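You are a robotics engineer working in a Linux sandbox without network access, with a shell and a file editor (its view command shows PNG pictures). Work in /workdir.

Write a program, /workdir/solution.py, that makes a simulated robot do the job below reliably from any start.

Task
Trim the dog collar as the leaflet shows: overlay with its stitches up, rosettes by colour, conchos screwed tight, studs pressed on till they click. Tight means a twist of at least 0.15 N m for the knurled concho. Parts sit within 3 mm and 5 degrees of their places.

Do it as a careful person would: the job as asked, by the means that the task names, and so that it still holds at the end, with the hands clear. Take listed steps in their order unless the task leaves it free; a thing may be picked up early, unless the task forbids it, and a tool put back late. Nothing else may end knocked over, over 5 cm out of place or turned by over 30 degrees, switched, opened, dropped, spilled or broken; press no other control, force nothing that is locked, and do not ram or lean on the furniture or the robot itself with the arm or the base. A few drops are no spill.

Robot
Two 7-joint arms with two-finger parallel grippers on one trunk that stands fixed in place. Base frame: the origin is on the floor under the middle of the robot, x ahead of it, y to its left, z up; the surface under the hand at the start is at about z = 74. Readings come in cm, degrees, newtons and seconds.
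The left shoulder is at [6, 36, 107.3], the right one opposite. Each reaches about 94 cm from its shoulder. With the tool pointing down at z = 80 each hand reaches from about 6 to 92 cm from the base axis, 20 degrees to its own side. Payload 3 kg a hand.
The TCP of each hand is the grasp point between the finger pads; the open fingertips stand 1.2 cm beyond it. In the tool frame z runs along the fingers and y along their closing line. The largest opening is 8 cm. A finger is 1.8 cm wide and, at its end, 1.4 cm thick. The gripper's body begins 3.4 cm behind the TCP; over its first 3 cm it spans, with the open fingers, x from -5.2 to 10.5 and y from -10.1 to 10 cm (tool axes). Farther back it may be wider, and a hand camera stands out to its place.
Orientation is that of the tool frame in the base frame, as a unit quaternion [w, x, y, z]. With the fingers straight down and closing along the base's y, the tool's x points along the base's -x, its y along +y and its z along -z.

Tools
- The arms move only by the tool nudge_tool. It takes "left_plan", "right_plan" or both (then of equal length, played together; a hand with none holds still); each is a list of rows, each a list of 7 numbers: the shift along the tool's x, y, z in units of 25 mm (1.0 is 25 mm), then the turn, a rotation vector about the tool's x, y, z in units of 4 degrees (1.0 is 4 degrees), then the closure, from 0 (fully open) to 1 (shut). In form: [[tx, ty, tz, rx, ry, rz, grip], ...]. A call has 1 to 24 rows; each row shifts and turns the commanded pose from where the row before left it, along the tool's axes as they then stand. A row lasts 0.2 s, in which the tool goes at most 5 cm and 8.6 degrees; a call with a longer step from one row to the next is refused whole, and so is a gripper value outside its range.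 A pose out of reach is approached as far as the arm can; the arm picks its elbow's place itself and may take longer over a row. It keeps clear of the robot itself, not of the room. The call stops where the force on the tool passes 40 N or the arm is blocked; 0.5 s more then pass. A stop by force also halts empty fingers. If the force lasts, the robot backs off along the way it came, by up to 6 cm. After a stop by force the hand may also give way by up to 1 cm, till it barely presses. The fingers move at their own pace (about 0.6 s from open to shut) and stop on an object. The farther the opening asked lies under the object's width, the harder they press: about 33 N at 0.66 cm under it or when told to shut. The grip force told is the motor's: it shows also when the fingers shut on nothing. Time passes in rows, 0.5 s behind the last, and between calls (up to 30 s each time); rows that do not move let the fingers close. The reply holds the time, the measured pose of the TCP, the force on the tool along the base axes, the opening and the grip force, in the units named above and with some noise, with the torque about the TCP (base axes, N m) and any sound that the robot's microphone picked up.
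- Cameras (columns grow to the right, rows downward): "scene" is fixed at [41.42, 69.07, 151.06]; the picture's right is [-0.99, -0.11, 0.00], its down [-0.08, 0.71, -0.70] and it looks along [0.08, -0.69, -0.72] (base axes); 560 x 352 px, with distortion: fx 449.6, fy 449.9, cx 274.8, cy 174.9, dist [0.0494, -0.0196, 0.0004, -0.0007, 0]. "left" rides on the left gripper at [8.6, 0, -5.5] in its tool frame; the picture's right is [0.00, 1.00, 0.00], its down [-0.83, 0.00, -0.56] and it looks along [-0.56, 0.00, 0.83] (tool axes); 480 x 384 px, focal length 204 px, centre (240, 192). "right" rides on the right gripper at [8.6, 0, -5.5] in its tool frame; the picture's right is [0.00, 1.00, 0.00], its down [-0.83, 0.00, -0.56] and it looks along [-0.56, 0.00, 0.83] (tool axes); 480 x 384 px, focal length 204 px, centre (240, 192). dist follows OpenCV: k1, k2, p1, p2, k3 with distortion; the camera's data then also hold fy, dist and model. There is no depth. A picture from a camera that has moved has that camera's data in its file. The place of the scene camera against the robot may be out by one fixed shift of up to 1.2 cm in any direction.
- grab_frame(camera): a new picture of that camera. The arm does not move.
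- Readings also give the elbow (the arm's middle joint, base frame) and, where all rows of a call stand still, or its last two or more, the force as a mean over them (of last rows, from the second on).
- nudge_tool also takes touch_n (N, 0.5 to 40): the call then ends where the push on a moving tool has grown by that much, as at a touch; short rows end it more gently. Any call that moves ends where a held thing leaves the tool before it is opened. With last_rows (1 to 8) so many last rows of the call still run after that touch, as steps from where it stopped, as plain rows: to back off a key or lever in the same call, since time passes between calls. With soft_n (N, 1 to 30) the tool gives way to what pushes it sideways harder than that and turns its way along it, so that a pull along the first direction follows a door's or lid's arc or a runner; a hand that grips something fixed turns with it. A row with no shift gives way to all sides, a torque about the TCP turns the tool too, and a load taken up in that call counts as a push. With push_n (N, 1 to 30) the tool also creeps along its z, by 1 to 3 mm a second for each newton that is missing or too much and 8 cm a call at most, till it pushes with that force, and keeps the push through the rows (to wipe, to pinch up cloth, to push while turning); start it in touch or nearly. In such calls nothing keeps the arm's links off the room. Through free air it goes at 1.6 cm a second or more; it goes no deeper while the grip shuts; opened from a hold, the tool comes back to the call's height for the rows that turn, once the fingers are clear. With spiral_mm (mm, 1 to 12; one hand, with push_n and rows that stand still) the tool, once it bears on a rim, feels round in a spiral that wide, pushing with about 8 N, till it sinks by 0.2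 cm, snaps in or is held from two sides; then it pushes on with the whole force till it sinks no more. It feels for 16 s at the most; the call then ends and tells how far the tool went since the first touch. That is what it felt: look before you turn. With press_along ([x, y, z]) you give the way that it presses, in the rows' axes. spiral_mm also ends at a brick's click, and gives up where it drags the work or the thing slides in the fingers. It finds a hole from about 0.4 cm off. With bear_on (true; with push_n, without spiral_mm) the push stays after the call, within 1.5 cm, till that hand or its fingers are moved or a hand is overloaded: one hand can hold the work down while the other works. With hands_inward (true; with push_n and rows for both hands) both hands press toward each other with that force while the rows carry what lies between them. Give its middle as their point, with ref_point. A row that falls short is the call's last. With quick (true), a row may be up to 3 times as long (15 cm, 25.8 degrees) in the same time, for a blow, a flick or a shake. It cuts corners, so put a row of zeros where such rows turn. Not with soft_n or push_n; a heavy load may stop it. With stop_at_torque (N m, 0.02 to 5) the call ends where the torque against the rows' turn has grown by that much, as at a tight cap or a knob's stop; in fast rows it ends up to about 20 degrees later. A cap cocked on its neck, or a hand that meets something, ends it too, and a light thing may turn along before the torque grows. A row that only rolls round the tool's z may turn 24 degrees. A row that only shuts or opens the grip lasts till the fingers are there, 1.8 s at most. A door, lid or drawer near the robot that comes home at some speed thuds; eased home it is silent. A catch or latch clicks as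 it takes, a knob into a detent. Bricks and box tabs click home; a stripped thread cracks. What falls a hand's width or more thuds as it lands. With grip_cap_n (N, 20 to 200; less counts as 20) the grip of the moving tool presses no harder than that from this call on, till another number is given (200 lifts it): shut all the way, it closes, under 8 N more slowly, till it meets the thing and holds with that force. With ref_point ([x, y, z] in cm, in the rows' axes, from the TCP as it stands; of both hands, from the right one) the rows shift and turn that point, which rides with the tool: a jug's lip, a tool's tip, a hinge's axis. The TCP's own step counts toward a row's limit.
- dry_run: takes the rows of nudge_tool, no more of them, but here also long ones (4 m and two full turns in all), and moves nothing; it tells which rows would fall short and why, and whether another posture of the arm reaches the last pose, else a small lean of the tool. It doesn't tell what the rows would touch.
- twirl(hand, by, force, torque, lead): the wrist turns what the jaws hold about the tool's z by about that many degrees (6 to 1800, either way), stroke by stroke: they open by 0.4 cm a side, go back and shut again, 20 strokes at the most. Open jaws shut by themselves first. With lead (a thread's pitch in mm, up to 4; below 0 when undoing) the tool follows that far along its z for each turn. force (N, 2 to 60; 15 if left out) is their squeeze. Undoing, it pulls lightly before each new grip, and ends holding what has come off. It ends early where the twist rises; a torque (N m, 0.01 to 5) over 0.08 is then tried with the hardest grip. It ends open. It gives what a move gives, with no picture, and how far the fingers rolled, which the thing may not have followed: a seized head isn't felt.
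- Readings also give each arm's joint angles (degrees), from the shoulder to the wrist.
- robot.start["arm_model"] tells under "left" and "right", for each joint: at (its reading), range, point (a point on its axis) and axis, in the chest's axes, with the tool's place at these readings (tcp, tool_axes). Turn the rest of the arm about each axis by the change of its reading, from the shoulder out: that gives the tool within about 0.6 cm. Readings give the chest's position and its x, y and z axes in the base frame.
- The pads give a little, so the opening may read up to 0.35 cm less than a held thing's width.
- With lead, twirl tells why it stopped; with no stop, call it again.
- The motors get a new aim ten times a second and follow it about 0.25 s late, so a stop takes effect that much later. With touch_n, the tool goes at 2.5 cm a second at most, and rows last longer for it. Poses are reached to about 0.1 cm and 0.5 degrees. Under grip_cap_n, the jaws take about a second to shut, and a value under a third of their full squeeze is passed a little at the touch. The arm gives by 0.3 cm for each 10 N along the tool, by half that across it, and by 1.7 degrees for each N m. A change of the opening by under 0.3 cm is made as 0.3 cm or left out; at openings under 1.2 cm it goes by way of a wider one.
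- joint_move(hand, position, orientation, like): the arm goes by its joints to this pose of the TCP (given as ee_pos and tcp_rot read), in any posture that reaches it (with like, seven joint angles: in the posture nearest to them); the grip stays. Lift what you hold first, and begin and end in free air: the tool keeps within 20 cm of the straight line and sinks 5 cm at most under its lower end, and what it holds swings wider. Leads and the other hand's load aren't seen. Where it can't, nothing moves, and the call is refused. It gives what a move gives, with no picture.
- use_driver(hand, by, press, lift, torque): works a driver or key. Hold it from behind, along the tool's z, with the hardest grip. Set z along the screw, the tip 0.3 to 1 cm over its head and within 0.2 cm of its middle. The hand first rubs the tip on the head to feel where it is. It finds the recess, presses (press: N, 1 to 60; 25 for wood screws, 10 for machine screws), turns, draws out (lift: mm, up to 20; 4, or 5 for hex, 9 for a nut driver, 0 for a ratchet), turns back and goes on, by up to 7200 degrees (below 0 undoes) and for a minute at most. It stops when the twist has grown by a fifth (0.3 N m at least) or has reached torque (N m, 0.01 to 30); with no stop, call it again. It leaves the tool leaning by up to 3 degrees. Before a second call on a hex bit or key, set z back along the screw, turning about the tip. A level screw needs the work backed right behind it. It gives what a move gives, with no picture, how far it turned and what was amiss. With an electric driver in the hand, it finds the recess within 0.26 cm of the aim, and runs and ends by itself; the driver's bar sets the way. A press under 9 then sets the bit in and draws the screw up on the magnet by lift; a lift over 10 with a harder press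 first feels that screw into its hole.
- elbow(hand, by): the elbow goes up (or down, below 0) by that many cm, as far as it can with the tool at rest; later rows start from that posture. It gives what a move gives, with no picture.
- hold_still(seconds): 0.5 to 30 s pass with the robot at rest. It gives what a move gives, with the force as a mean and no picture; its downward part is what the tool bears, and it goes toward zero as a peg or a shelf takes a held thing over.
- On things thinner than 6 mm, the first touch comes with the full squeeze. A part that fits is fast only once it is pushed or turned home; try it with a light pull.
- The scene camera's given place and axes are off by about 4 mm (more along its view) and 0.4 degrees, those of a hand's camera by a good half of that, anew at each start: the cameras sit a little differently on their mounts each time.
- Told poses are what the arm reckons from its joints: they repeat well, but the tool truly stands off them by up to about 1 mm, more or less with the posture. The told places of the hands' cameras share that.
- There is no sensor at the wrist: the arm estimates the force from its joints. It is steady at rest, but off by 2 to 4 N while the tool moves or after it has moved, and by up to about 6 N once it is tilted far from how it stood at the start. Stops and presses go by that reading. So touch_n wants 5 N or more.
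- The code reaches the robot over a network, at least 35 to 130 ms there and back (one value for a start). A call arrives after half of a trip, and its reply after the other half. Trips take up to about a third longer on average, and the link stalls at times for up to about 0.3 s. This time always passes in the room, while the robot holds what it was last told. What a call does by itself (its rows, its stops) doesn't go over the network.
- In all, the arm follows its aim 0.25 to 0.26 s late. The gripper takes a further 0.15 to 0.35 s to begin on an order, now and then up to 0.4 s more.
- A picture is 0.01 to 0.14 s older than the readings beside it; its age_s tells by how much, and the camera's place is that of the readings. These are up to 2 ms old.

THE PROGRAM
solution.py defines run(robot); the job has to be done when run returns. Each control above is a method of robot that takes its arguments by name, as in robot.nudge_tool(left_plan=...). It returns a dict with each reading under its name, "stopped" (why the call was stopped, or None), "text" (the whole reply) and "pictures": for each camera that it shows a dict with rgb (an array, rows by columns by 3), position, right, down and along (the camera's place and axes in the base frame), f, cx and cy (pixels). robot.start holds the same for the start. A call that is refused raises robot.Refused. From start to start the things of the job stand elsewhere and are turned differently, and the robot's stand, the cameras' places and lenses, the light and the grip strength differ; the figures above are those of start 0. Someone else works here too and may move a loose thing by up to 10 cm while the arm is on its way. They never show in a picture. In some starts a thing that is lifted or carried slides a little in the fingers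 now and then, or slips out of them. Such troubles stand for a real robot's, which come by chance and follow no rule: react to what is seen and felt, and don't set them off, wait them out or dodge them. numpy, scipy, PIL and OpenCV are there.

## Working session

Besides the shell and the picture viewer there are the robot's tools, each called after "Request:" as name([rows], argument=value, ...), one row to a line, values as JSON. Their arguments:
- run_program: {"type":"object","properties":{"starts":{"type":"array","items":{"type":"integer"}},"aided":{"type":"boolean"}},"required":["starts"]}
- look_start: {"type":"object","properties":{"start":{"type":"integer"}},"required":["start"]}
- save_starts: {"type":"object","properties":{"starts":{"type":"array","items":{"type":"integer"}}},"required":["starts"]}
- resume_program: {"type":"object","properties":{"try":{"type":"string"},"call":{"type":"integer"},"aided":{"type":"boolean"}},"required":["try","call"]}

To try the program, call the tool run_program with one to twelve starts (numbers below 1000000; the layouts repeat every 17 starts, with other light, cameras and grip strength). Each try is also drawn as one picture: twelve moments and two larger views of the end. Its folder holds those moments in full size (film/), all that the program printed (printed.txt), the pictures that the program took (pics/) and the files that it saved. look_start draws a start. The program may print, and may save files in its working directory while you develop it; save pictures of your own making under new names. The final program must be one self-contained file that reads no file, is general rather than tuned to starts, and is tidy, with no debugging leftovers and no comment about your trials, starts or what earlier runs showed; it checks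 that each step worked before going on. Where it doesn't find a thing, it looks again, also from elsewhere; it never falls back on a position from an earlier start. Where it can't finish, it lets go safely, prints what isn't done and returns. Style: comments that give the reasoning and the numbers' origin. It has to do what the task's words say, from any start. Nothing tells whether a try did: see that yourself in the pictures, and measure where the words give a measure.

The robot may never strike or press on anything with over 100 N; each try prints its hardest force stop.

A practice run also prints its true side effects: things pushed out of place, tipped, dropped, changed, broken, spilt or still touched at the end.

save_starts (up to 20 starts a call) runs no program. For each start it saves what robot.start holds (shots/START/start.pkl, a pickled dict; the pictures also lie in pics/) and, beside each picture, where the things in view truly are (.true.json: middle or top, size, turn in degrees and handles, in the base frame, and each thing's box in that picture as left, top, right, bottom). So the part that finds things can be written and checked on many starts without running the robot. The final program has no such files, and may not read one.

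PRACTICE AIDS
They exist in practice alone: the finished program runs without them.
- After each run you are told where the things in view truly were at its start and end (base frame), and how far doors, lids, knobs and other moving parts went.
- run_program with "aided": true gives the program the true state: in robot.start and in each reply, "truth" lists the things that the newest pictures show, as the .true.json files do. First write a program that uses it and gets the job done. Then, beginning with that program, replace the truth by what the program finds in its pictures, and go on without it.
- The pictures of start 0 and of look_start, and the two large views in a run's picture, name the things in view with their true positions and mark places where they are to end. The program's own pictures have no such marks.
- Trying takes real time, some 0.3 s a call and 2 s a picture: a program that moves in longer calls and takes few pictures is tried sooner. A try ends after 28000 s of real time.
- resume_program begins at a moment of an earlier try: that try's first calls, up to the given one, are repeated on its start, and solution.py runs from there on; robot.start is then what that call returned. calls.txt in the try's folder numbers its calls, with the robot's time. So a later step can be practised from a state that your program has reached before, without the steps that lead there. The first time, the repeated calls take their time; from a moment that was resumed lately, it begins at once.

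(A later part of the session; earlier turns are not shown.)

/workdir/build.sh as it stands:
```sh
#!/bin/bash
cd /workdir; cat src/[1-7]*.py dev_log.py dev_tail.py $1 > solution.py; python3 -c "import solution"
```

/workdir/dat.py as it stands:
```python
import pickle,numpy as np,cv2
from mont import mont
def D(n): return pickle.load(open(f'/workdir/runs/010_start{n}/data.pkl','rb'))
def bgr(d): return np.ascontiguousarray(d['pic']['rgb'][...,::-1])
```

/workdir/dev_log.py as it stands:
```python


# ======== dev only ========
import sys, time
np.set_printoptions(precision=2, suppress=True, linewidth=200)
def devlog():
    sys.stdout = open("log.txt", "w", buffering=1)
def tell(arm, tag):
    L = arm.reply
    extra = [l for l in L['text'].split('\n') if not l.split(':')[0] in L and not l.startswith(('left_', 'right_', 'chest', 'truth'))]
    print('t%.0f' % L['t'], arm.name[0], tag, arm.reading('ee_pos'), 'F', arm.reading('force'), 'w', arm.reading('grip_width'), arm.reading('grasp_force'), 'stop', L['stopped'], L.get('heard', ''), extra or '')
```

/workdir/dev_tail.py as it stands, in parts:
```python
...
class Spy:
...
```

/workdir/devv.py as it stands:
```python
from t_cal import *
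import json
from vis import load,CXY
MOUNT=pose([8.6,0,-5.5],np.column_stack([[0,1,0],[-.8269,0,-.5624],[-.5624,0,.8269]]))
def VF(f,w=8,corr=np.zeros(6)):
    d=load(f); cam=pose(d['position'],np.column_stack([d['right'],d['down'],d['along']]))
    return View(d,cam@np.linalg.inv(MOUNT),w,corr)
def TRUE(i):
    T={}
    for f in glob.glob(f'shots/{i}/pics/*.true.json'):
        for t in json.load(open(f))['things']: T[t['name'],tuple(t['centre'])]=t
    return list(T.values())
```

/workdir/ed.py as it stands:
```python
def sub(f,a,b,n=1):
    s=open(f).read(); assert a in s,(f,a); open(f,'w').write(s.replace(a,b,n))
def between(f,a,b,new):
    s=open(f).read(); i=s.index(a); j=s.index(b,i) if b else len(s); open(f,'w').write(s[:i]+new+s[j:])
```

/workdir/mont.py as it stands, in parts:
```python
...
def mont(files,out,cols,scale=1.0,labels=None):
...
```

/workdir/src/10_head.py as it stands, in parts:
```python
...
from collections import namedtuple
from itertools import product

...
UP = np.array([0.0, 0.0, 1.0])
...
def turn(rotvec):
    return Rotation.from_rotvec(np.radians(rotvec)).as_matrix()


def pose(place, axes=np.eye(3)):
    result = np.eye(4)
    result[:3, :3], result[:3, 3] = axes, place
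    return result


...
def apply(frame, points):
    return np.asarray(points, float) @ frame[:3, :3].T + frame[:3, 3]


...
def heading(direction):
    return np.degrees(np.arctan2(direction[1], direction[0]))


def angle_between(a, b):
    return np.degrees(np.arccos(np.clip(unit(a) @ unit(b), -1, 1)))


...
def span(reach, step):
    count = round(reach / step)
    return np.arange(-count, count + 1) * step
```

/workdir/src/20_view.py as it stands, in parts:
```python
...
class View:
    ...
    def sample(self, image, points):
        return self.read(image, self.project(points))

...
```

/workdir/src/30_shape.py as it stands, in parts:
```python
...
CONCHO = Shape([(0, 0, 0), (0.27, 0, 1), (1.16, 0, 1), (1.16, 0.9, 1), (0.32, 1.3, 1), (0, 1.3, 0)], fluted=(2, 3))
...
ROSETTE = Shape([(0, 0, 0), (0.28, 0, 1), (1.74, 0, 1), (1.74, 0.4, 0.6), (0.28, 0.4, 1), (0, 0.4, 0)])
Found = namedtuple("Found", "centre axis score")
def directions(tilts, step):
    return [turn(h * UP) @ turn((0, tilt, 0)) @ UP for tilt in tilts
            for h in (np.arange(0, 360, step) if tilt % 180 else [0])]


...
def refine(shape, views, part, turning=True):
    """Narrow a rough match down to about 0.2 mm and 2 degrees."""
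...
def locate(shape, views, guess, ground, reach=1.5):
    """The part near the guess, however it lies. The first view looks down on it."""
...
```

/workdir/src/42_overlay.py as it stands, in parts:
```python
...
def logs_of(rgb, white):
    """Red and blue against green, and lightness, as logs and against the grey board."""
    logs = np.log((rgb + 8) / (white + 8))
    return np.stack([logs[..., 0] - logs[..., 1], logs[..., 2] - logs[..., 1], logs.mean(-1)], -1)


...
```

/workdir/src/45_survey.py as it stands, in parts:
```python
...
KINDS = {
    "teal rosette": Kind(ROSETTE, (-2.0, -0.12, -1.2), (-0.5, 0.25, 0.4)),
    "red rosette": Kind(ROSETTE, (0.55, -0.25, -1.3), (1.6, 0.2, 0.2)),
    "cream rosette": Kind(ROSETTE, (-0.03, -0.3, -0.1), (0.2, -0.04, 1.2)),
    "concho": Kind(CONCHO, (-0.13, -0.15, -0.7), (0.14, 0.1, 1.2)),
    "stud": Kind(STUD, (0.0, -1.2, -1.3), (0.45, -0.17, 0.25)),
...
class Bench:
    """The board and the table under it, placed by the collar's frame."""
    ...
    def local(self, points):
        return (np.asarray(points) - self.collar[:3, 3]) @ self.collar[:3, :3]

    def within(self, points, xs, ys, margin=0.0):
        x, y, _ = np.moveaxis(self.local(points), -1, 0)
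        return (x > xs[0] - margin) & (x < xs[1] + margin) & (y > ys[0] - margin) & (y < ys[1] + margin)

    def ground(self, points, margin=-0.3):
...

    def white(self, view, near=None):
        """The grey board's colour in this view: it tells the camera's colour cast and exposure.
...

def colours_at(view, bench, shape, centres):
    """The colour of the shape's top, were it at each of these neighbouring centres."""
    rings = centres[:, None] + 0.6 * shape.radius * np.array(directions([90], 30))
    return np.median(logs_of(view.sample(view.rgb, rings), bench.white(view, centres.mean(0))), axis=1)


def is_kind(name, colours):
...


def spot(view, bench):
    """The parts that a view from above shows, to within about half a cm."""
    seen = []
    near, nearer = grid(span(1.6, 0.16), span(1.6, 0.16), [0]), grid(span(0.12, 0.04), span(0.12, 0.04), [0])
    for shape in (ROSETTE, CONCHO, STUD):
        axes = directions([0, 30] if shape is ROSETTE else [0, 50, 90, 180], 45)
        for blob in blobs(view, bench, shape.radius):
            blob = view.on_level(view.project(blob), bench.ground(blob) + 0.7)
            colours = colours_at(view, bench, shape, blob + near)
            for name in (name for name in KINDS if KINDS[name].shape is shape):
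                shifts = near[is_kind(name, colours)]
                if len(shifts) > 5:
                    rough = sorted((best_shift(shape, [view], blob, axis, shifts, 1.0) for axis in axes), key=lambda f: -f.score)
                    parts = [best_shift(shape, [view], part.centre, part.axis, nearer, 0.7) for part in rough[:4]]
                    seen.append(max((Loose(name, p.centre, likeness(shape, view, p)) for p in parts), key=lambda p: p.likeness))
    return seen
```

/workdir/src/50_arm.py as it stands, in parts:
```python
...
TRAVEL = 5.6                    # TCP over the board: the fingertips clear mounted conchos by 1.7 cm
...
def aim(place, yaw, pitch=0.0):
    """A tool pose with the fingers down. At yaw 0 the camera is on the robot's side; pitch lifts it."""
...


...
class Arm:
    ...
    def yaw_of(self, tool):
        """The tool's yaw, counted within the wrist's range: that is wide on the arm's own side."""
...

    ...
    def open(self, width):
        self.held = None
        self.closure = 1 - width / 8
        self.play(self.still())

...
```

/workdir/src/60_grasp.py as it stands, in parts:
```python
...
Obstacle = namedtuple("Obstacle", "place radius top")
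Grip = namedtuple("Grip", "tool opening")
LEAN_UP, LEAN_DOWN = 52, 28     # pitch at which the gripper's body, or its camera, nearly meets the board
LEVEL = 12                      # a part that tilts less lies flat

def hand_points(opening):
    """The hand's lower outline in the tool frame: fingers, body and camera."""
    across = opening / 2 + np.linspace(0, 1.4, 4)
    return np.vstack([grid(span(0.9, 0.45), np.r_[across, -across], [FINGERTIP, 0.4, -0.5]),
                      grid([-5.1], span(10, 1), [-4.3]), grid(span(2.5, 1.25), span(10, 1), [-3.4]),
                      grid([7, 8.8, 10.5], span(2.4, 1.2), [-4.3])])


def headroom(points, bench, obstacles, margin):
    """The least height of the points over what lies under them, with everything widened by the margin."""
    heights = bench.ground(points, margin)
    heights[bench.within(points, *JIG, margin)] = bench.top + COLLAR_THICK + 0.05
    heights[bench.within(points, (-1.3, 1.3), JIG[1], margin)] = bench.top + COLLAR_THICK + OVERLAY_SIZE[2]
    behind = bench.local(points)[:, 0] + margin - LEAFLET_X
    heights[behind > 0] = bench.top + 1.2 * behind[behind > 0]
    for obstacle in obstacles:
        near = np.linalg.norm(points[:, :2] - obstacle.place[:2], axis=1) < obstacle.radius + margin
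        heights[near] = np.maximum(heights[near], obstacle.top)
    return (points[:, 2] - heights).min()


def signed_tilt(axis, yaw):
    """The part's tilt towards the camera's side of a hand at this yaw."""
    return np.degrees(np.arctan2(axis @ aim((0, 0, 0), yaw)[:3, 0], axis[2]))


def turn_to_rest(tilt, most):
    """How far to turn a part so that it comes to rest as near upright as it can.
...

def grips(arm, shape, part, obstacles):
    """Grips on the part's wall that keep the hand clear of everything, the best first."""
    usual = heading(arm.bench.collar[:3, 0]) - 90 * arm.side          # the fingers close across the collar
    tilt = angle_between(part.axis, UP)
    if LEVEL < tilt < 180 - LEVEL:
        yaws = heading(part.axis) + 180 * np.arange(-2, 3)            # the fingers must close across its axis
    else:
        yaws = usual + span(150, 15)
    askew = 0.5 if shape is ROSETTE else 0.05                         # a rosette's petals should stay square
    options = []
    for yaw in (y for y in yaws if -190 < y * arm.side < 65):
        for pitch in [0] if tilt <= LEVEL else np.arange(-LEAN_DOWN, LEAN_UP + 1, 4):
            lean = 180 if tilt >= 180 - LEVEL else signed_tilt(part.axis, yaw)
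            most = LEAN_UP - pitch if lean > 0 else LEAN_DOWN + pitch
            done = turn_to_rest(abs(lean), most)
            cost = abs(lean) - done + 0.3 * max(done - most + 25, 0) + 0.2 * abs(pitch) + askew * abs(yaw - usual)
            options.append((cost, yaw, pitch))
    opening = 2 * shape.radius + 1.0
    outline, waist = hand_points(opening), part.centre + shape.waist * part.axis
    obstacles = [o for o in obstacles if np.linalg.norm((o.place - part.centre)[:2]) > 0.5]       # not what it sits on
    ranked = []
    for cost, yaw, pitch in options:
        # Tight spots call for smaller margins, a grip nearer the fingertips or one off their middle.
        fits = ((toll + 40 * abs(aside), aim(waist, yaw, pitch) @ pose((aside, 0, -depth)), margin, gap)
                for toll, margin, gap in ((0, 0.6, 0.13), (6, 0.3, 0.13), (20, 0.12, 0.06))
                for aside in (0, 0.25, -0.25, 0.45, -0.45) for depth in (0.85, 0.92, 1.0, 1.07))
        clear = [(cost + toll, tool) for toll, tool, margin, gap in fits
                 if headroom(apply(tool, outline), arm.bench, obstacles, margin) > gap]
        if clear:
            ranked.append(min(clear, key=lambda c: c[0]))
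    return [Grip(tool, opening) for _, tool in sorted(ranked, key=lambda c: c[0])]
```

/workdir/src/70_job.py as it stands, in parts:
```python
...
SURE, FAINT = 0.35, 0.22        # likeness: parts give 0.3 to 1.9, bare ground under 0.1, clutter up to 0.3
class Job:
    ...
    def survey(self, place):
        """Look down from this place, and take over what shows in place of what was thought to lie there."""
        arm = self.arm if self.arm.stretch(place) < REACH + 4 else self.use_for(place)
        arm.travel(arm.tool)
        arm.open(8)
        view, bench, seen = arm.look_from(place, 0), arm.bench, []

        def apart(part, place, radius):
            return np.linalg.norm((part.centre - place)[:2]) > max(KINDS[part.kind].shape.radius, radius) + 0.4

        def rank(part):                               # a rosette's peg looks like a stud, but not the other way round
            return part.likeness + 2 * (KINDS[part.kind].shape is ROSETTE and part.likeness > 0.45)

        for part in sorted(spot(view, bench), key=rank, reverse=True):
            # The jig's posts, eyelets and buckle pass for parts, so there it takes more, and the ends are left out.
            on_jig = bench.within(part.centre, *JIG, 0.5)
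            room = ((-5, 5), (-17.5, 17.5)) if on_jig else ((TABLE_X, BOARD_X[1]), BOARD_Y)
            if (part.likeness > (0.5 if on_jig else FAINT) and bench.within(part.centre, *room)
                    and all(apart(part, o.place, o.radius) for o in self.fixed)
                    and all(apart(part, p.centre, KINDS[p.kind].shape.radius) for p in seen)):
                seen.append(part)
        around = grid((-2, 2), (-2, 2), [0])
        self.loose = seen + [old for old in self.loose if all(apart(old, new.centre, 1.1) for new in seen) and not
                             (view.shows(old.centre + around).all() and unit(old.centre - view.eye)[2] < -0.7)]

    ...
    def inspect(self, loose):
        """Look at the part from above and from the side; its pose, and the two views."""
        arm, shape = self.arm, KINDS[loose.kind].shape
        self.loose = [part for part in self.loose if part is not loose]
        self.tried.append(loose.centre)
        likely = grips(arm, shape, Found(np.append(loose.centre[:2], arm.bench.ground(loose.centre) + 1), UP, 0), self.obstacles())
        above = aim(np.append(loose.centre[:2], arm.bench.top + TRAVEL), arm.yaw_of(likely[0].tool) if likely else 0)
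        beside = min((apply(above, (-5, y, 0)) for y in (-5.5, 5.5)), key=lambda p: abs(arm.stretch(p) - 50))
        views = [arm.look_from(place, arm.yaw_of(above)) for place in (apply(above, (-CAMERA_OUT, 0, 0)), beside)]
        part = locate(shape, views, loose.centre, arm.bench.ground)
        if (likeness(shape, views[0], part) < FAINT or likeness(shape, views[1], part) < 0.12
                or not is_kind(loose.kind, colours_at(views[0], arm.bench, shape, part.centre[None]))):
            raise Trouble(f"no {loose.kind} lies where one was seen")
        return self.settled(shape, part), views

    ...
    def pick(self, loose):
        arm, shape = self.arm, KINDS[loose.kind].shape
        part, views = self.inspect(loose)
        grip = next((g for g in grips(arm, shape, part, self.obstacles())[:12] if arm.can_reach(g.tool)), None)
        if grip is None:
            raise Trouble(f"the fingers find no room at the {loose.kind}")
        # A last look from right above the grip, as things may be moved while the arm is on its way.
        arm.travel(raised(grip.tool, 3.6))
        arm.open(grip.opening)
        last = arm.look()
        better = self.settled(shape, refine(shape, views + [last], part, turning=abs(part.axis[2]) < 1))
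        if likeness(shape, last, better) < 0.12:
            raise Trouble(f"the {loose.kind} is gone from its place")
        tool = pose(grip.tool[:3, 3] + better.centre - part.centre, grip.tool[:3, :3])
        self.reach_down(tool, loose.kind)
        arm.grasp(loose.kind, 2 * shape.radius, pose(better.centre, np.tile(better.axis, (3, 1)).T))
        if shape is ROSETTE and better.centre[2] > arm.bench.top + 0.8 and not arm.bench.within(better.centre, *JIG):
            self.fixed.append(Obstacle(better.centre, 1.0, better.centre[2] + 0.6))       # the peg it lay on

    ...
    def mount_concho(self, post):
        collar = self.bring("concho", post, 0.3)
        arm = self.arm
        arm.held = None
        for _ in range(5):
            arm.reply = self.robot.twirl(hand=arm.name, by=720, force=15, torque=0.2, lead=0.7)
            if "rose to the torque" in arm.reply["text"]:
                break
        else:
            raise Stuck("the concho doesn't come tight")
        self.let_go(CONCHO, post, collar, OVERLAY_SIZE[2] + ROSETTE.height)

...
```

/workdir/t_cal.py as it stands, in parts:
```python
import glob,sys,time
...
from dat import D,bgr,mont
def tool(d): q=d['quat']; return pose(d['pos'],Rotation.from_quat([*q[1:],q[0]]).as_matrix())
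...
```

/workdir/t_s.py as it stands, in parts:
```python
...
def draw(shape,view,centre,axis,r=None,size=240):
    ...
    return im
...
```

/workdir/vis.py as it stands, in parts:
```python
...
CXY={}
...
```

```bash
cd /workdir; cat > lg.sh <<'E'
#!/bin/bash
# lg.sh run start [from-pattern]
grep -v "^  File\|^    \+[a-z~^]\|^Traceback" runs/$1_start$2/log.txt | cut -c1-${3:-300}
E
chmod +x lg.sh; ./lg.sh 013 0; for s in 13 2 5; do echo "=== $s"; ./lg.sh 013 $s 200 | tail -n +6 | grep -v loose; done
```

```text
#10 t10 07:10 l loose cre(7,-22)1.5 red(7,-14)1.2 tea(7,6)1.2 red(7,14)1.1 tea(7,22)0.9 stu(-7,-13)1.0 stu(-7,-18)0.9 con(-9,11)0.7 stu(11,11)0.4 con(-8,20)0.3
#15 t16 07:18 l loose tea(7,22)0.9 tea(7,6)0.8 red(7,14)0.8 cre(2,8)0.7 cre(2,14)0.6 cre(2,-5)0.6 cre(2,2)0.6 cre(-3,17)0.6 con(-21,17)2.0 stu(-18,-6)0.7 stu(-10,-5)0.6 stu(-7,-13)0.5 con(-8,20)0.5 con(-19,5)0.5 con(-10,28)0.4 con(-9,11)0.4 cre(12,17)0.3 con(10,14)0.3 con(10,6)0.3 con(-17,35)0.2 cre
#42 t50 07:59 l cal [ 0.03 -0.13  0.06 -0.08 -0.4   0.09] mid 0.07 [57.08  1.57 75.85] yaw 0.02
#49 t60 08:12 r loose cre(7,-22)1.0 red(7,-14)0.8 cre(2,-15)0.5 stu(-11,-6)0.9 stu(-18,-7)0.9 stu(-14,-15)0.8 stu(-7,-18)0.7 stu(-8,-13)0.7 stu(-18,-19)0.6 con(-10,10)0.4 con(-20,6)0.4 con(9,-14)0.3 tea(7,22)0.9 tea(7,6)0.8 red(7,14)0.8 cre(2,8)0.7 cre(2,14)0.6 cre(2,-5)0.6 cre(2,2)0.6 cre(-3,17)0.6
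#76 t93 08:54 r cal [-0.18  0.23 -0.12 -0.11 -0.03  0.01] mid 0.11 [56.91  1.47 75.88] yaw -0.01
#89 t105 09:09 r colours ['teal rosette', 'red rosette', 'cream rosette', 'red rosette', 'teal rosette']
#117 t137 10:00 r thread True sunk 1.25 of 1.10 res [-0.03 -0.03 -0.  ] [-0.03 -0.06  0.28] F [-0.5, 0.0, 3.0]
#121 t140 10:07 r overlay [ 0.02  0.08 -0.04] TRUE overlay  d=[ 0.09  0.13 -0.03] tilt 0 yaw -90.0
#129 t151 10:19 l inspect teal rosette [63.97  7.6  76.38] tilt 0 hd 0 [0.6  0.76] TRUE teal lea d=[ 0.03 -0.1   0.03] tilt 0 yaw -90.0
#140 t164 10:32 l pick [ 0.04 -0.    0.8 ] [-0.  0. -1.] yaw -30 w 3.36 32.8
#145 t169 10:41 l held [-0.04  0.06  0.  ] 0.44 tilt 5 w 3.36 TRUE teal lea d=[-0.09 -0.07  0.06] tilt 1 yaw -150.0
#149 t176 10:51 l thread True sunk 1.06 of 0.95 res [-0.03  0.02 -0.05] [-0.08 -0.08  0.3 ] F [-0.2, 0.4, 2.5]
#153 t179 11:00 l sat 4 [ 0.03  0.   -0.12] 0.55 collar [-0.02 -0.03  0.04] TRUE teal lea d=[-0.07 -0.04  0.01] tilt 0 yaw -150.0
#160 t186 11:08 l inspect red rosette [64.15 15.61 76.42] tilt 0 hd 0 [0.81 1.01] TRUE red leat d=[-0.15 -0.11 -0.02] tilt 0 yaw -90.0
#171 t199 11:22 l pick [0.08 0.   0.85] [ 0.  0. -1.] yaw -150 w 3.36 32.4
#176 t204 11:28 l held [-0.18  0.02  0.  ] 0.41 tilt 5 w 3.36 TRUE red leat d=[-0.04 -0.27  0.01] tilt 0 yaw -29.0
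   #181 nudge_tool t213 [57.01, 7.86, 77.18] F [-1.5, 0.2, -1.4] w 3.4 ['the left tool went since the first touch: [0.0, -0.04, -0.93]', 'stopped in row 3 (left hand): it sank and bears again, or is held from two sides; the commanded pose is now the measured one']
#181 t213 11:49 l thread True sunk 1.10 of 0.95 res [-0.01 -0.04  0.09] [-0.41 -0.08 -0.24] F [-1.5, 0.2, -1.4]
#185 t216 11:54 l sat 2 [-0.06  0.    0.  ] 0.37 collar [-0.03 -0.04  0.02] TRUE red leat d=[-0.06 -0.13  0.02] tilt 0 yaw -33.0
#192 t222 12:01 l inspect cream rosette [59.58  3.45 77.3 ] tilt 60 hd 0 [0.37 0.44] TRUE overlay  d=[-2.58 -1.95 -1.3 ] tilt 0 yaw -90.0
Once more: the cream rosette is gone from its place.
#207 t242 12:20 l loose cre(7,-22)1.2 red(7,-14)1.1 tea(7,22)0.8 stu(-10,-5)1.3 stu(-7,-18)0.9 stu(-7,-13)0.9 con(-9,11)0.5 con(-8,20)0.4 stu(-18,-7)0.9 stu(-14,-14)0.8 stu(-18,-18)0.6 con(-20,6)0.4 con(-21,17)2.0 con(-10,28)0.4 cre(12,17)0.3 con(-17,35)0.2
#215 t254 12:30 r inspect cream rosette [ 63.9  -20.57  76.47] tilt 0 hd 0 [0.69 0.87] TRUE cream le d=[ 0.1   0.07 -0.07] tilt 0 yaw -90.0
#226 t266 12:41 r pick [0.01 0.   0.81] [-0.  0. -1.] yaw 90 w 3.49 32.7
#231 t270 12:46 r held [ 0.02  0.04 -0.  ] 0.27 tilt 0 w 3.49 TRUE cream le d=[ 0.11  0.09 -0.08] tilt 1 yaw -90.0
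#235 t277 12:56 r thread True sunk 1.01 of 0.95 res [-0.04 -0.09 -0.03] [0.24 0.08 0.1 ] F [-0.5, -0.1, 4.7]
#239 t281 13:04 r sat 0 [-0.09  0.    0.  ] 0.67 collar [-0.02 -0.06  0.  ] TRUE cream le d=[0.01 0.08 0.02] tilt 0 yaw -90.0
#246 t287 13:11 r inspect red rosette [ 63.93 -12.62  76.36] tilt 0 hd 0 [0.69 0.86] TRUE red leat d=[0.07 0.12 0.04] tilt 0 yaw -90.0
#257 t298 13:21 r pick [ 0.02 -0.    0.88] [ 0. -0. -1.] yaw 90 w 3.49 33.0
#262 t302 13:26 r held [-0.08 -0.04  0.  ] 0.79 tilt 5 w 3.49 TRUE red leat d=[0.1  0.09 0.01] tilt 1 yaw -91.0
   #267 nudge_tool t311 [57.04, -4.93, 77.23] F [-1.4, -0.4, 2.3] w 3.49 ['the right tool went since the first touch: [-0.04, 0.04, -0.94]', 'stopped in row 3 (right hand): it sank and bears again, or is held from two sides; the commanded pose is now the measured one']
#267 t311 13:55 r thread True sunk 1.10 of 0.95 res [ 0.01 -0.01  0.03] [-0.41 -0.24  0.28] F [-1.4, -0.4, 2.3]
#271 t314 14:01 r sat -2 [0.03 0.   0.06] 0.44 collar [-0.   -0.03  0.01] TRUE red leat d=[ 0.1   0.16 -0.  ] tilt 0 yaw -90.0
#280 t327 14:14 l inspect teal rosette [64.05 23.61 76.35] tilt 0 hd 0 [0.63 0.92] TRUE teal lea d=[-0.05 -0.11  0.05] tilt 0 yaw -90.0
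#291 t339 14:25 l pick [-0.01  0.    0.89] [-0.01  0.   -1.  ] yaw -90 w 3.49 32.8
#296 t343 14:32 l held [-0.1   0.04 -0.  ] 0.54 tilt 5 w 3.49 TRUE teal lea d=[-0.02 -0.09  0.05] tilt 0 yaw -90.0
#300 t350 14:44 l thread True sunk 1.05 of 0.95 res [ 0.   -0.09  0.01] [-0.16 -0.16  0.12] F [-3.8, 0.7, 0.1]
#304 t354 14:51 l sat -4 [ 0.03  0.   -0.02] 0.51 collar [0.07 0.06 0.01] TRUE teal lea d=[-0.06 -0.13  0.04] tilt 0 yaw -89.0
#311 t359 14:58 l inspect concho [47.86 12.78 76.05] tilt 0 hd 0 [0.78 0.59] TRUE knurled  d=[-0.06 -0.08  0.05] tilt 0 yaw 148.0
#322 t371 15:15 l pick [-0.04  0.    0.74] [ 0.  0. -1.] yaw -90 w 2.16 32.9
#327 t375 15:25 l held [-0.5  0.   0. ] 0.06 tilt 30 w 2.16 TRUE knurled  d=[-0.1  -0.1   0.02] tilt 0 yaw 159.0
#331 t381 15:38 l thread True sunk 0.30 of 0.30 res [-0.01 -0.03  0.04] [-0.08 -0.08 -0.13] F [-1.6, -0.9, 2.1]
   #332 twirl t430 [56.94, -11.3, 78.15] F [-1.2, -0.6, -1.8] w 3.49 ['fingers rolled: 720.0', 'strokes: 6']
   #333 twirl t487 [56.99, -11.31, 78.03] F [-0.5, 0.1, -2.6] w 3.46 ['fingers rolled: 720.0', 'strokes: 7']
   #334 twirl t499 [56.94, -11.36, 78.04] F [-0.5, 0.2, -1.7] w 3.49 ['fingers rolled: 2.0', 'strokes: 2', 'stopped: the twist at the wrist rose to the torque asked for']
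#338 t503 21:50 l sat -4 [-0.12  0.    0.02] 0.53 collar [ 0.07  0.07 -0.01] TRUE knurled  d=[-0.15 -0.14  0.11] tilt 0 yaw 151.0
#344 t508 21:57 l inspect concho [48.88 21.59 76.05] tilt 0 hd 0 [0.61 0.51] TRUE knurled  d=[-0.08 -0.09  0.05] tilt 0 yaw -82.0
#355 t519 22:13 l pick [-0.06  0.    0.68] [-0. -0. -1.] yaw -90 w 2.29 33.5
#360 t524 22:21 l held [-0.08 -0.    0.  ] 0.24 tilt 0 w 2.29 TRUE knurled  d=[-0.01 -0.1  -0.02] tilt 0 yaw -82.0
#364 t530 22:33 l thread True sunk 0.33 of 0.30 res [-0.02 -0.05  0.15] [ 0.    0.16 -0.2 ] F [-1.5, -0.5, 0.8]
   #365 twirl t581 [56.95, -4.85, 78.16] F [0.2, 1.0, -1.1] w 3.67 ['fingers rolled: 720.0', 'strokes: 6']
   #366 twirl t631 [56.96, -4.84, 78.15] F [-1.0, 0.7, 1.9] w 3.46 ['fingers rolled: 720.0', 'strokes: 6']
   #367 twirl t643 [56.94, -4.87, 78.16] F [-1.2, 0.1, -0.9] w 3.46 ['fingers rolled: 12.0', 'strokes: 2', 'stopped: the twist at the wrist rose to the torque asked for']
#371 t646 28:10 l sat -2 [0. 0. 0.] 0.50 collar [-0.02  0.05  0.02] TRUE knurled  d=[-0.06 -0.02  0.08] tilt 0 yaw -90.0
#377 t652 28:17 l inspect concho [46.65 29.63 76.05] tilt 0 hd 0 [0.55 0.54] TRUE knurled  d=[-0.05 -0.13  0.05] tilt 0 yaw 13.0
#388 t663 28:35 l pick [-0.06  0.    0.82] [-0. -0. -1.] yaw -90 w 2.16 32.8
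#393 t668 28:47 l held [-0.08  0.06  0.  ] 0.27 tilt 0 w 2.16 TRUE knurled  d=[-0.11 -0.11 -0.01] tilt 1 yaw 24.0
#397 t673 29:00 l thread True sunk 0.30 of 0.30 res [-0.01  0.02  0.05] [ 0.    0.16 -0.06] F [-0.9, -0.3, 2.0]
   #398 twirl t722 [56.93, 1.53, 78.32] F [0.7, 2.1, -1.5] w 3.46 ['fingers rolled: 720.0', 'strokes: 6']
   #399 twirl t772 [56.93, 1.57, 78.19] F [0.2, 0.2, -0.9] w 3.46 ['fingers rolled: 720.0', 'strokes: 6']
   #400 twirl t784 [56.93, 1.58, 78.17] F [-1.4, 1.4, -1.0] w 3.46 ['fingers rolled: 2.0', 'strokes: 2', 'stopped: the twist at the wrist rose to the torque asked for']
#404 t788 34:03 l sat 0 [0.06 0.   0.04] 0.40 collar [-0.06  0.07  0.03] TRUE knurled  d=[-0.03 -0.14  0.06] tilt 0 yaw 14.0
#410 t794 34:12 l inspect concho [37.38  7.4  75.18] tilt 50 hd 168 [0.61 0.54] TRUE knurled  d=[-0.08  0.    0.02] tilt 46 yaw -41.0
Once more: the fingers find no room at the concho.
#418 t807 34:25 l loose cre(-3,7)0.6 con(-21,17)0.5 stu(-17,-7)0.5 stu(-14,-14)0.4 con(-19,6)0.4 stu(-8,-13)0.4 stu(-11,-5)0.4 stu(-17,-19)0.3 stu(-7,-18)0.9 stu(-18,-18)0.6 cre(12,17)0.3 con(-17,35)0.2
#425 t817 34:37 l inspect concho [37.39  7.38 75.19] tilt 48 hd 168 [0.52 0.49] TRUE knurled  d=[-0.09  0.02  0.01] tilt 46 yaw -41.0
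Once more: the fingers find no room at the concho.
<run_path>.Trouble: the fingers find no room at the concho

During handling of the above exception, another exception occurred:

Refused: -0.07499999999999996 is not a number from 0 to 1

=== 13
#83 t99 09:00 r colours ['teal rosette', 'red rosette', 'cream rosette', 'red rosette', 'teal rosette']
#111 t129 09:48 r thread True sunk 1.21 of 1.10 res [-0.04  0.08 -0.04] [ 0.1   0.41 -0.01] F [-1.6, -0.6, 2.9]
#115 t132 09:55 r overlay [-0.05  0.01 -0.03] TRUE overlay  d=[-0.09  0.22 -0.01] tilt 0 yaw -90.0
#123 t145 10:09 l inspect teal rosette [63.88  7.67 76.37] tilt 0 hd 0 [0.8  0.79] TRUE teal lea d=[ 0.12 -0.17  0.03] tilt 0 yaw -90.0
#134 t159 10:29 l pick [-0.07 -0.    0.87] [ 0.01  0.   -1.  ] yaw -150 w 3.33 30.7
#139 t164 10:36 l held [-0.04  0.    0.  ] 0.43 tilt 1 w 3.33 TRUE teal lea d=[-0.05 -0.13  0.08] tilt 1 yaw -27.0
#143 t171 10:47 l thread True sunk 1.04 of 0.95 res [-0.11  0.05 -0.01] [0.32 0.   0.08] F [1.6, -1.7, 0.1]
#147 t174 10:52 l sat 4 [ 0.03  0.   -0.18] 0.57 collar [-0.05 -0.02 -0.  ] TRUE teal lea d=[ 0.08 -0.04  0.04] tilt 0 yaw -28.0
#154 t179 11:00 l inspect red rosette [63.99 15.76 76.35] tilt 0 hd 0 [0.77 0.92] TRUE red leat d=[ 0.01 -0.26  0.05] tilt 0 yaw -90.0
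#165 t190 11:12 l pick [-0.06  0.    0.94] [ 0.  0. -1.] yaw -105 w 3.35 30.5
#170 t194 11:17 l held [-0.12  0.1   0.  ] 0.57 tilt 0 w 3.35 TRUE red leat d=[ 0.03 -0.24  0.09] tilt 1 yaw -74.0
   #175 nudge_tool t203 [56.98, 8.17, 77.3] F [-1.3, 0.1, 1.8] w 3.24 ['the left tool went since the first touch: [-0.04, 0.02, -0.85]', 'stopped in row 3 (left hand): it sank and bears again, or is h
#175 t203 11:40 l thread True sunk 1.07 of 0.95 res [-0.03  0.07 -0.  ] [-0.08  0.08  0.14] F [-1.3, 0.1, 1.8]
#179 t206 11:47 l sat 2 [-0.06  0.    0.06] 0.33 collar [-0.01  0.03  0.01] TRUE red leat d=[ 0.03 -0.19  0.03] tilt 0 yaw -68.0
Once more: no cream rosette lies where one was seen.
Once more: no cream rosette lies where one was seen.
<run_path>.Trouble: no cream rosette lies where one was seen

During handling of the above exception, another exception occurred:

Refused: -0.07499999999999996 is not a number from 0 to 1

=== 2
#92 t102 09:04 r colours ['teal rosette', 'red rosette', 'cream rosette', 'red rosette', 'teal rosette']
#120 t132 09:53 r thread True sunk 1.29 of 1.10 res [ 0.09 -0.01 -0.02] [-0.16 -0.13  0.29] F [0.7, 0.8, 0.1]
#124 t135 10:00 r overlay [ 0.02 -0.06 -0.04] TRUE overlay  d=[ 0.1  -0.02 -0.02] tilt 0 yaw -90.0
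#130 t141 10:07 r inspect teal rosette [68.91 -2.56 76.39] tilt 0 hd 0 [0.71 0.83] TRUE teal lea d=[0.09 0.06 0.02] tilt 0 yaw -90.0
#141 t152 10:21 r pick [-0.04  0.    0.82] [ 0.  0. -1.] yaw 150 w 3.33 39.6
#146 t156 10:29 r held [0.02 0.   0.  ] 0.36 tilt 0 w 3.33 TRUE teal lea d=[ 0.08 -0.04  0.03] tilt 1 yaw -151.0
#150 t163 10:41 r thread True sunk 1.02 of 0.95 res [0.01 0.06 0.1 ] [-0.32  0.   -0.19] F [0.0, -0.7, 1.3]
#154 t166 10:47 r sat 4 [-0.06  0.   -0.06] 0.56 collar [-0.01 -0.06  0.03] TRUE teal lea d=[ 0.1  -0.06  0.03] tilt 0 yaw -151.0
#163 t179 11:00 l inspect red rosette [69.16  5.54 76.28] tilt 0 hd 0 [0.71 0.88] TRUE red leat d=[-0.16 -0.04  0.12] tilt 0 yaw -90.0
#174 t190 11:11 l pick [-0.    0.    0.91] [-0. -0. -1.] yaw -90 w 3.47 39.8
#179 t193 11:16 l held [-0.2  -0.08  0.  ] 0.44 tilt 5 w 3.47 TRUE red leat d=[-0.11  0.06  0.08] tilt 1 yaw -90.0
#183 t200 11:24 l thread True sunk 1.14 of 0.95 res [0.   0.   0.02] [0.08 0.41 0.12] F [1.7, -1.7, -0.1]
#187 t203 11:29 l sat 2 [-0.06  0.   -0.08] 0.39 collar [ 0.01 -0.05  0.03] TRUE red leat d=[-0.11  0.07 -0.  ] tilt 0 yaw -89.0
Once more: no cream rosette lies where one was seen.
Once more: no cream rosette lies where one was seen.
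<run_path>.Trouble: no cream rosette lies where one was seen

During handling of the above exception, another exception occurred:

Refused: -0.07374999999999998 is not a number from 0 to 1

=== 5
#83 t97 08:56 r colours ['teal rosette', 'red rosette', 'cream rosette', 'red rosette', 'teal rosette']
#111 t126 09:39 r thread True sunk 1.17 of 1.10 res [-0.01 -0.02  0.05] [-0.03  0.4   0.25] F [-0.4, -0.1, 3.1]
#115 t129 09:48 r overlay [ 0.02  0.03 -0.09] TRUE overlay  d=[-0.02 -0.09 -0.02] tilt 0 yaw -90.0
#121 t134 09:55 r inspect teal rosette [59.06  7.58 76.43] tilt 0 hd 0 [0.76 0.64] TRUE teal lea d=[-0.06 -0.08 -0.03] tilt 0 yaw -90.0
#132 t145 10:09 r pick [-0.04  0.    0.88] [ 0. -0. -1.] yaw 150 w 3.36 23.8
#137 t149 10:15 r held [-0.12 -0.04  0.  ] 0.70 tilt 5 w 3.36 TRUE teal lea d=[-0.03  0.    0.  ] tilt 1 yaw -164.0
#141 t156 10:26 r thread True sunk 1.04 of 0.95 res [-0.03  0.03  0.  ] [-0.32  0.32  0.04] F [-0.4, -0.1, 0.4]
#145 t159 10:31 r sat 4 [0.   0.   0.06] 0.57 collar [ 0.01 -0.07  0.02] TRUE teal lea d=[-0.04  0.08  0.  ] tilt 0 yaw -163.0
#155 t172 10:45 l inspect red rosette [59.08 15.55 76.47] tilt 0 hd 0 [0.8  1.01] TRUE red leat d=[-0.08 -0.05 -0.06] tilt 0 yaw -90.0
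#166 t183 10:55 l pick [-0.02  0.    0.84] [-0.  0. -1.] yaw -150 w 3.36 24.1
#171 t188 11:03 l held [-0.1   0.02  0.  ] 0.55 tilt 5 w 3.36 TRUE red leat d=[-0.02 -0.11 -0.07] tilt 0 yaw -29.0
   #176 nudge_tool t196 [52.07, 7.88, 77.2] F [0.0, 0.0, 1.0] w 3.39 ['the left tool went since the first touch: [-0.02, 0.03, -0.94]', 'stopped in row 3 (left hand): it sank and bears again, or is he
#176 t196 11:21 l thread True sunk 1.11 of 0.95 res [0.   0.02 0.  ] [0.24 0.24 0.14] F [0.0, 0.0, 1.0]
#180 t199 11:27 l sat 2 [-0.09  0.    0.02] 0.26 collar [ 0.03 -0.03  0.01] TRUE red leat d=[-0.02 -0.02 -0.02] tilt 0 yaw -14.0
Once more: no cream rosette lies where one was seen.
Once more: no cream rosette lies where one was seen.
<run_path>.Trouble: no cream rosette lies where one was seen

During handling of the above exception, another exception occurred:

Refused: -0.07125000000000004 is not a number from 0 to 1
```

```bash
cd /workdir && sed -i 's/glob.glob(.src\/\[1-4\]\*.py.)/glob.glob("src\/[1-7]*.py")/' t_cal.py && head -3 t_cal.py && sed -n '405,414p' runs/013_start0/calls.txt; cat > t_x.py <<'E'
from devv import *
class R: start={}
arm=Arm(R,'left'); arm.bench=Bench(pose([57.08,1.57,75.85]))
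ax=turn(168*UP)@turn((0,50,0))@UP
part=Found(np.array([37.38,7.4,75.18]),ax,0)
for g in grips(arm,CONCHO,part,[])[:14]: print(g.tool[:3,3],'yaw %.0f pitch %.0f'%(arm.yaw_of(g.tool),np.degrees(np.arcsin(g.tool[2,0]))))
E
python3 t_x.py; ls runs/013_start0/pics | tail -8
```

```text
import glob,sys,time
for f in sorted(glob.glob("src/[1-7]*.py")): exec(open(f).read())
from dat import D,bgr,mont
405 791.3 s nudge_tool
406 792.1 s nudge_tool
407 792.2 s grab_frame
408 793.2 s nudge_tool
409 794.1 s nudge_tool
410 794.2 s grab_frame
411 796.5 s nudge_tool
412 797.8 s nudge_tool
413 798.6 s nudge_tool
414 800.3 s nudge_tool
459_left.json
459_left.png
467_left.json
467_left.png
472_left.json
472_left.png
475_left.json
475_left.png
```

```bash
cd /workdir && cat > t_x.py <<'E'
from t_s import draw
from devv import *
corr=np.array([0.03,-0.13,0.06,-0.08,-0.4,0.09]); B=Bench(pose([57.08,1.57,75.85]))
ims=[]
for fs in (('456','459'),('472','475')):
    vs=[VF(f'runs/013_start0/pics/{k}_left.png',3.2,corr) for k in fs]
    f=locate(CONCHO,vs,np.array([37.4,7.4,75.2]),B.ground); print(f.centre,angle_between(f.axis,UP),heading(f.axis),f.score)
    ims+=[draw(CONCHO,v,f.centre,f.axis,size=360) for v in vs]
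    for h in range(156,200,6):
        g=max((refine(CONCHO,vs,Found(f.centre,turn(h*UP)@turn((0,t,0))@UP,0),False) for t in (42,46,50,54)),key=lambda g:g.score); print('   ',h,g.centre,'%.0f %.2f'%(angle_between(g.axis,UP),g.score))
mont(ims,'view/a.png',4,1.0)
E
ls runs/013_start0/pics | grep png | tail -6; python3 t_x.py
```

```text
453_left.png
456_left.png
459_left.png
467_left.png
472_left.png
475_left.png
[37.385  7.4   75.165] 50.00000009615375 168.0 8.29666247146234
    156 [37.385  7.4   75.085] 46 5.40
    162 [37.37   7.385 75.115] 46 6.68
    168 [37.385  7.4   75.165] 50 8.32
    174 [37.385  7.4   75.215] 50 6.60
    180 [37.385  7.4   75.23 ] 46 5.91
    186 [37.42   7.415 75.005] 50 4.31
    192 [37.4    7.4   74.985] 50 2.51
    198 [37.385  7.385 75.175] 42 1.49
[37.4    7.385 75.155] 50.00000009615375 168.0 7.247038108527584
    156 [37.385  7.37  75.12 ] 46 5.07
    162 [37.385  7.385 75.105] 46 6.46
    168 [37.4    7.385 75.155] 50 7.24
    174 [37.385  7.385 75.235] 46 6.23
    180 [37.37  7.4  75.21] 42 4.65
    186 [37.385  7.385 75.15 ] 42 3.67
    192 [37.37   7.415 75.095] 42 1.85
    198 [37.4   7.37 75.22] 42 0.76
```

View /workdir/view/a.png

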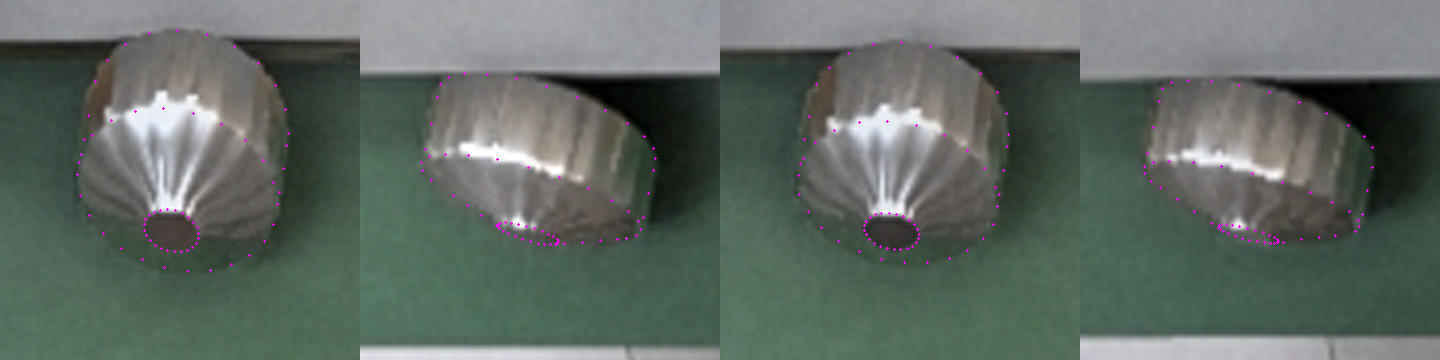

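```bash
cd /workdir && python3 - <<'E'
from ed import *
between('src/45_survey.py','def colours_at','def spot','''def has_colour(view, bench, name, centres):
    """For each of these neighbouring centres, whether the view has this kind's colour about it."""
    kind = KINDS[name]
    rings = centres[:, None] + 0.6 * kind.shape.radius * np.array(directions([90], 30))
    colours = logs_of(view.sample(view.rgb, rings), bench.white(view, centres.mean(0)))
    # Leather is evenly coloured; metal only on the whole, between its highlights.
    low, high = np.percentile(colours, (10, 90) if kind.shape is ROSETTE else (50, 50), axis=1)
    return np.all((low > kind.low) & (high < kind.high), axis=-1)


''')
sub('src/45_survey.py','''            colours = colours_at(view, bench, shape, blob + near)
''','')
sub('src/45_survey.py','near[is_kind(name, colours)]','near[has_colour(view, bench, name, blob + near)]')
sub('src/45_survey.py','(-0.03, -0.3, -0.1), (0.2, -0.04, 1.2)','(-0.05, -0.28, -0.1), (0.19, -0.02, 1.3)')
sub('src/70_job.py','''not is_kind(loose.kind, colours_at(views[0], arm.bench, shape, part.centre[None]))''','''not has_colour(views[0], arm.bench, loose.kind, part.centre[None])''')
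sub('src/50_arm.py','self.closure = 1 - width / 8','self.closure = max(1 - width / 8, 0.0)')
between('src/60_grasp.py','    for obstacle in obstacles:','def signed_tilt','''    places, radii, tops = (np.array(values) for values in zip(*obstacles))
    near = np.linalg.norm(points[:, None, :2] - places[:, :2], axis=2) < radii + margin
    return (points[:, 2] - np.maximum(heights, (near * tops).max(1))).min()


''')
between('src/60_grasp.py','def grips',None,'''def grips(arm, shape, part, obstacles):
    """Grips on the part's wall that keep the hand clear of everything, the best first."""
    usual = heading(arm.bench.collar[:3, 0]) - 90 * arm.side          # the fingers close across the collar
    askew = 0.5 if shape is ROSETTE else 0.05                         # a rosette's petals should stay square
    tilt = angle_between(part.axis, UP)
    if LEVEL < tilt < 180 - LEVEL:                                    # the fingers must close across its axis
        yaws = [(heading(part.axis) + 180 * n + off, 0.7 * abs(off)) for n in range(-2, 3) for off in span(14, 7)]
    else:
        yaws = [(yaw, 0) for yaw in usual + span(150, 15)]
    options = []
    for (yaw, cost), pitch in product(yaws, [0] if tilt <= LEVEL else np.arange(-LEAN_DOWN, LEAN_UP + 1, 4)):
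        if -190 < yaw * arm.side < 65:
            lean = 180 if tilt >= 180 - LEVEL else signed_tilt(part.axis, yaw)
            most = LEAN_UP - pitch if lean > 0 else LEAN_DOWN + pitch
            done = turn_to_rest(abs(lean), most)
            cost += abs(lean) - done + 0.3 * max(done - most + 25, 0) + 0.2 * abs(pitch) + askew * abs(yaw - usual)
            options.append((cost, yaw, pitch))
    # Tight spots call for less play, smaller margins, and a grip nearer the fingertips or off their middle.
    fits = [(toll + 40 * abs(aside), 2 * shape.radius + play, margin, gap, pose((aside, 0, -depth)))
            for toll, play, margin, gap in ((0, 1.0, 0.6, 0.13), (6, 0.8, 0.3, 0.13), (20, 0.6, 0.12, 0.06))
            for aside in (0, 0.25, -0.25, 0.45, -0.45) for depth in (0.85, 0.92, 1.0, 1.07)]
    obstacles = [o for o in obstacles if 0.5 < np.linalg.norm((o.place - part.centre)[:2])]       # not what it sits on
    waist, given = part.centre + shape.waist * part.axis, set()
    for option, (_, opening, margin, gap, offset) in sorted(product(options, fits), key=lambda c: c[0][0] + c[1][0]):
        tool = aim(waist, *option[1:]) @ offset
        if option not in given and headroom(apply(tool, hand_points(opening)), arm.bench, obstacles, margin) > gap:
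            given.add(option)
            yield Grip(tool, opening)


''')
sub('src/60_grasp.py','def hand_points','@cache\ndef hand_points')
sub('src/10_head.py','from itertools import product','from functools import cache\nfrom itertools import islice, product')
sub('src/70_job.py','''        likely = grips(arm, shape, Found(np.append(loose.centre[:2], arm.bench.ground(loose.centre) + 1), UP, 0), self.obstacles())
        above = aim(np.append(loose.centre[:2], arm.bench.top + TRAVEL), arm.yaw_of(likely[0].tool) if likely else 0)''','''        upright = Found(np.append(loose.centre[:2], arm.bench.ground(loose.centre) + 1), UP, 0)
        likely = next(grips(arm, shape, upright, self.obstacles()), None)
        above = aim(np.append(loose.centre[:2], arm.bench.top + TRAVEL), arm.yaw_of(likely.tool) if likely else 0)''')
sub('src/70_job.py','grips(arm, shape, part, self.obstacles())[:12]','islice(grips(arm, shape, part, self.obstacles()), 25)')
E
cat > t_x.py <<'E'
from devv import *
class R: start={}
arm=Arm(R,'left'); arm.bench=Bench(pose([57.08,1.57,75.85]))
ax=turn(168*UP)@turn((0,50,0))@UP
part=Found(np.array([37.38,7.4,75.18]),ax,0); t=time.time()
O=[Obstacle(np.array([57,k*3.2,0]),.3,77.2) for k in range(-12,12)]
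for g in islice(grips(arm,CONCHO,part,O),8): print(g.tool[:3,3],g.opening,'yaw %.0f pitch %.0f'%(arm.yaw_of(g.tool),np.degrees(np.arcsin(g.tool[2,0]))),'%.1f'%(time.time()-t))
E
python3 t_x.py
cat > t_j.py <<'E'
from devv import *
from multiprocessing import Pool
import re
def one(f):
    i=int(re.search(r'start(\d+)',f)[1])%17; v=VF(f); B=Bench(pose([*CXY[i],75.85]))
    if v.eye[2]<95 or abs(v.camera[1,0]-1)>.01 or v.camera[2,2]>-.8: return None
    S=spot(v,B); 
    return f[5:], ' '.join(sorted({'%s(%d,%d)%.1f'%(p.kind[:3],*B.local(p.centre)[:2].round(),p.likeness) for p in S if p.likeness>.3 and (B.within(p.centre,(-4,4),(-17.5,17.5)) or 'cream' in p.kind)}))
with Pool(2) as P:
    for r in P.map(one,[f for d in sys.argv[1:] for f in sorted(glob.glob(f'runs/{d}/pics/*t.png')) if '000_' not in f]):
        if r: print(*r)
E
OMP_NUM_THREADS=1 python3 t_j.py '013_*'
```

```text
[36.79   7.433 75.721] 3.12 yaw -185 pitch 48 0.2
[36.838  7.429 75.771] 3.12 yaw -185 pitch 44 0.2
[36.845  7.428 75.871] 3.12 yaw -185 pitch 40 0.2
[36.745  7.437 75.667] 3.12 yaw -185 pitch 52 0.2
[36.836  7.344 75.771] 3.12 yaw -178 pitch 44 0.3
[36.847  7.344 75.667] 3.12 yaw -178 pitch 48 0.3
[36.842  7.344 75.871] 3.12 yaw -178 pitch 40 0.3
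[36.805  7.343 75.618] 3.12 yaw -178 pitch 52 0.3
013_start0/pics/006_left.png cre(7,-22)1.6 stu(0,-13)0.5 stu(0,-6)0.5 stu(0,1)0.3 stu(0,13)0.4 stu(0,7)0.4
013_start0/pics/012_left.png cre(19,-6)0.4 cre(7,-22)1.5
013_start0/pics/018_left.png stu(1,7)0.3 stu(3,-9)0.3
013_start0/pics/059_right.png cre(7,-22)1.4 stu(-3,4)0.3 stu(0,-6)0.3 stu(2,13)0.3
013_start0/pics/111_right.png cre(19,-6)0.4 cre(7,-22)1.5
013_start0/pics/239_left.png cre(7,-22)1.2 red(0,7)0.5 tea(0,13)0.8 tea(0,13)0.9
013_start0/pics/467_left.png 
013_start13/pics/006_left.png cre(19,-10)0.4 cre(20,10)0.3 cre(7,-22)1.4 stu(0,-6)0.4 stu(0,0)0.4 stu(0,1)0.3 stu(0,7)0.4
013_start13/pics/011_left.png cre(19,10)0.3 cre(7,-22)1.4
013_start13/pics/018_left.png stu(0,7)0.3
013_start13/pics/059_right.png cre(7,-22)1.5 stu(-2,15)0.4
013_start13/pics/104_right.png cre(19,-11)0.6 cre(19,10)0.3 cre(7,-22)1.5
013_start13/pics/224_left.png cre(19,-11)0.5 cre(7,-22)1.2 red(0,7)0.5 tea(0,13)0.7
013_start2/pics/006_left.png cre(7,-22)1.6 stu(0,-6)0.4 stu(0,-6)0.5 stu(0,0)0.4 stu(0,13)0.3 stu(0,13)0.4 stu(0,6)0.3 stu(0,6)0.4 stu(1,-13)0.4 stu(1,-13)0.5 stu(1,-17)0.3 stu(1,10)0.3
013_start2/pics/011_left.png cre(7,-22)1.6
013_start2/pics/017_left.png stu(-2,-4)0.3 stu(0,13)0.4
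013_start2/pics/058_right.png cre(7,-22)1.5 stu(-3,2)0.3 stu(0,0)0.3
013_start2/pics/113_right.png cre(7,-22)1.7
013_start2/pics/231_left.png red(0,6)0.6 stu(-1,-11)0.3 stu(-1,-14)0.4 stu(-1,-5)0.3 stu(3,-17)0.4 tea(0,13)0.9
013_start5/pics/006_left.png cre(7,-23)1.7 stu(0,-13)0.4 stu(0,-7)0.5 stu(0,0)0.5 stu(0,13)0.5 stu(0,7)0.5
013_start5/pics/011_left.png cre(7,-23)1.7
013_start5/pics/017_left.png stu(1,13)0.3 stu(1,6)0.4
013_start5/pics/058_right.png cre(7,-22)1.4 stu(-3,11)0.3 stu(-3,7)0.4 stu(0,-6)0.3 stu(0,-6)0.4 stu(3,6)0.3
013_start5/pics/103_right.png cre(7,-22)1.5
013_start5/pics/224_left.png cre(8,-23)1.4 red(0,7)0.5 tea(0,13)0.8
```

```bash
cd /workdir && python3 - <<'E'
from ed import *
sub('src/70_job.py','self.obstacles()), 25)','self.obstacles()), 60)')
sub('src/70_job.py','''            if (part.likeness > (0.5 if on_jig else FAINT) and bench.within(part.centre, *room)''','''            enough = FAINT if not on_jig else 0.6 if part.kind == "stud" else SURE
            if (part.likeness > enough and bench.within(part.centre, *room)''')
sub('src/70_job.py','''        for _ in range(5):
            arm.reply = self.robot.twirl(hand=arm.name, by=720, force=15, torque=0.2, lead=0.7)''','''        for by in (1560, 360, 360):
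            arm.reply = self.robot.twirl(hand=arm.name, by=by, force=15, torque=0.2, lead=0.7)''')
E
cat > q1.py <<'E'
_g = Spy.__getattr__
def _ga(s, k):
    f = _g(s, k)
    if k != 'twirl': return f
    def t(**kw):
        if not s.__dict__.get('tw'):
            r = f(**kw); s.tw = 'rose to' in r['text']; return r
        r = dict(s.r.hold_still(seconds=0.5)); s.n += 1; r['text'] = 'rose to the torque'; return r
    return t
Spy.__getattr__ = _ga
E
./build.sh q1.py
```

```text
(no output)
```

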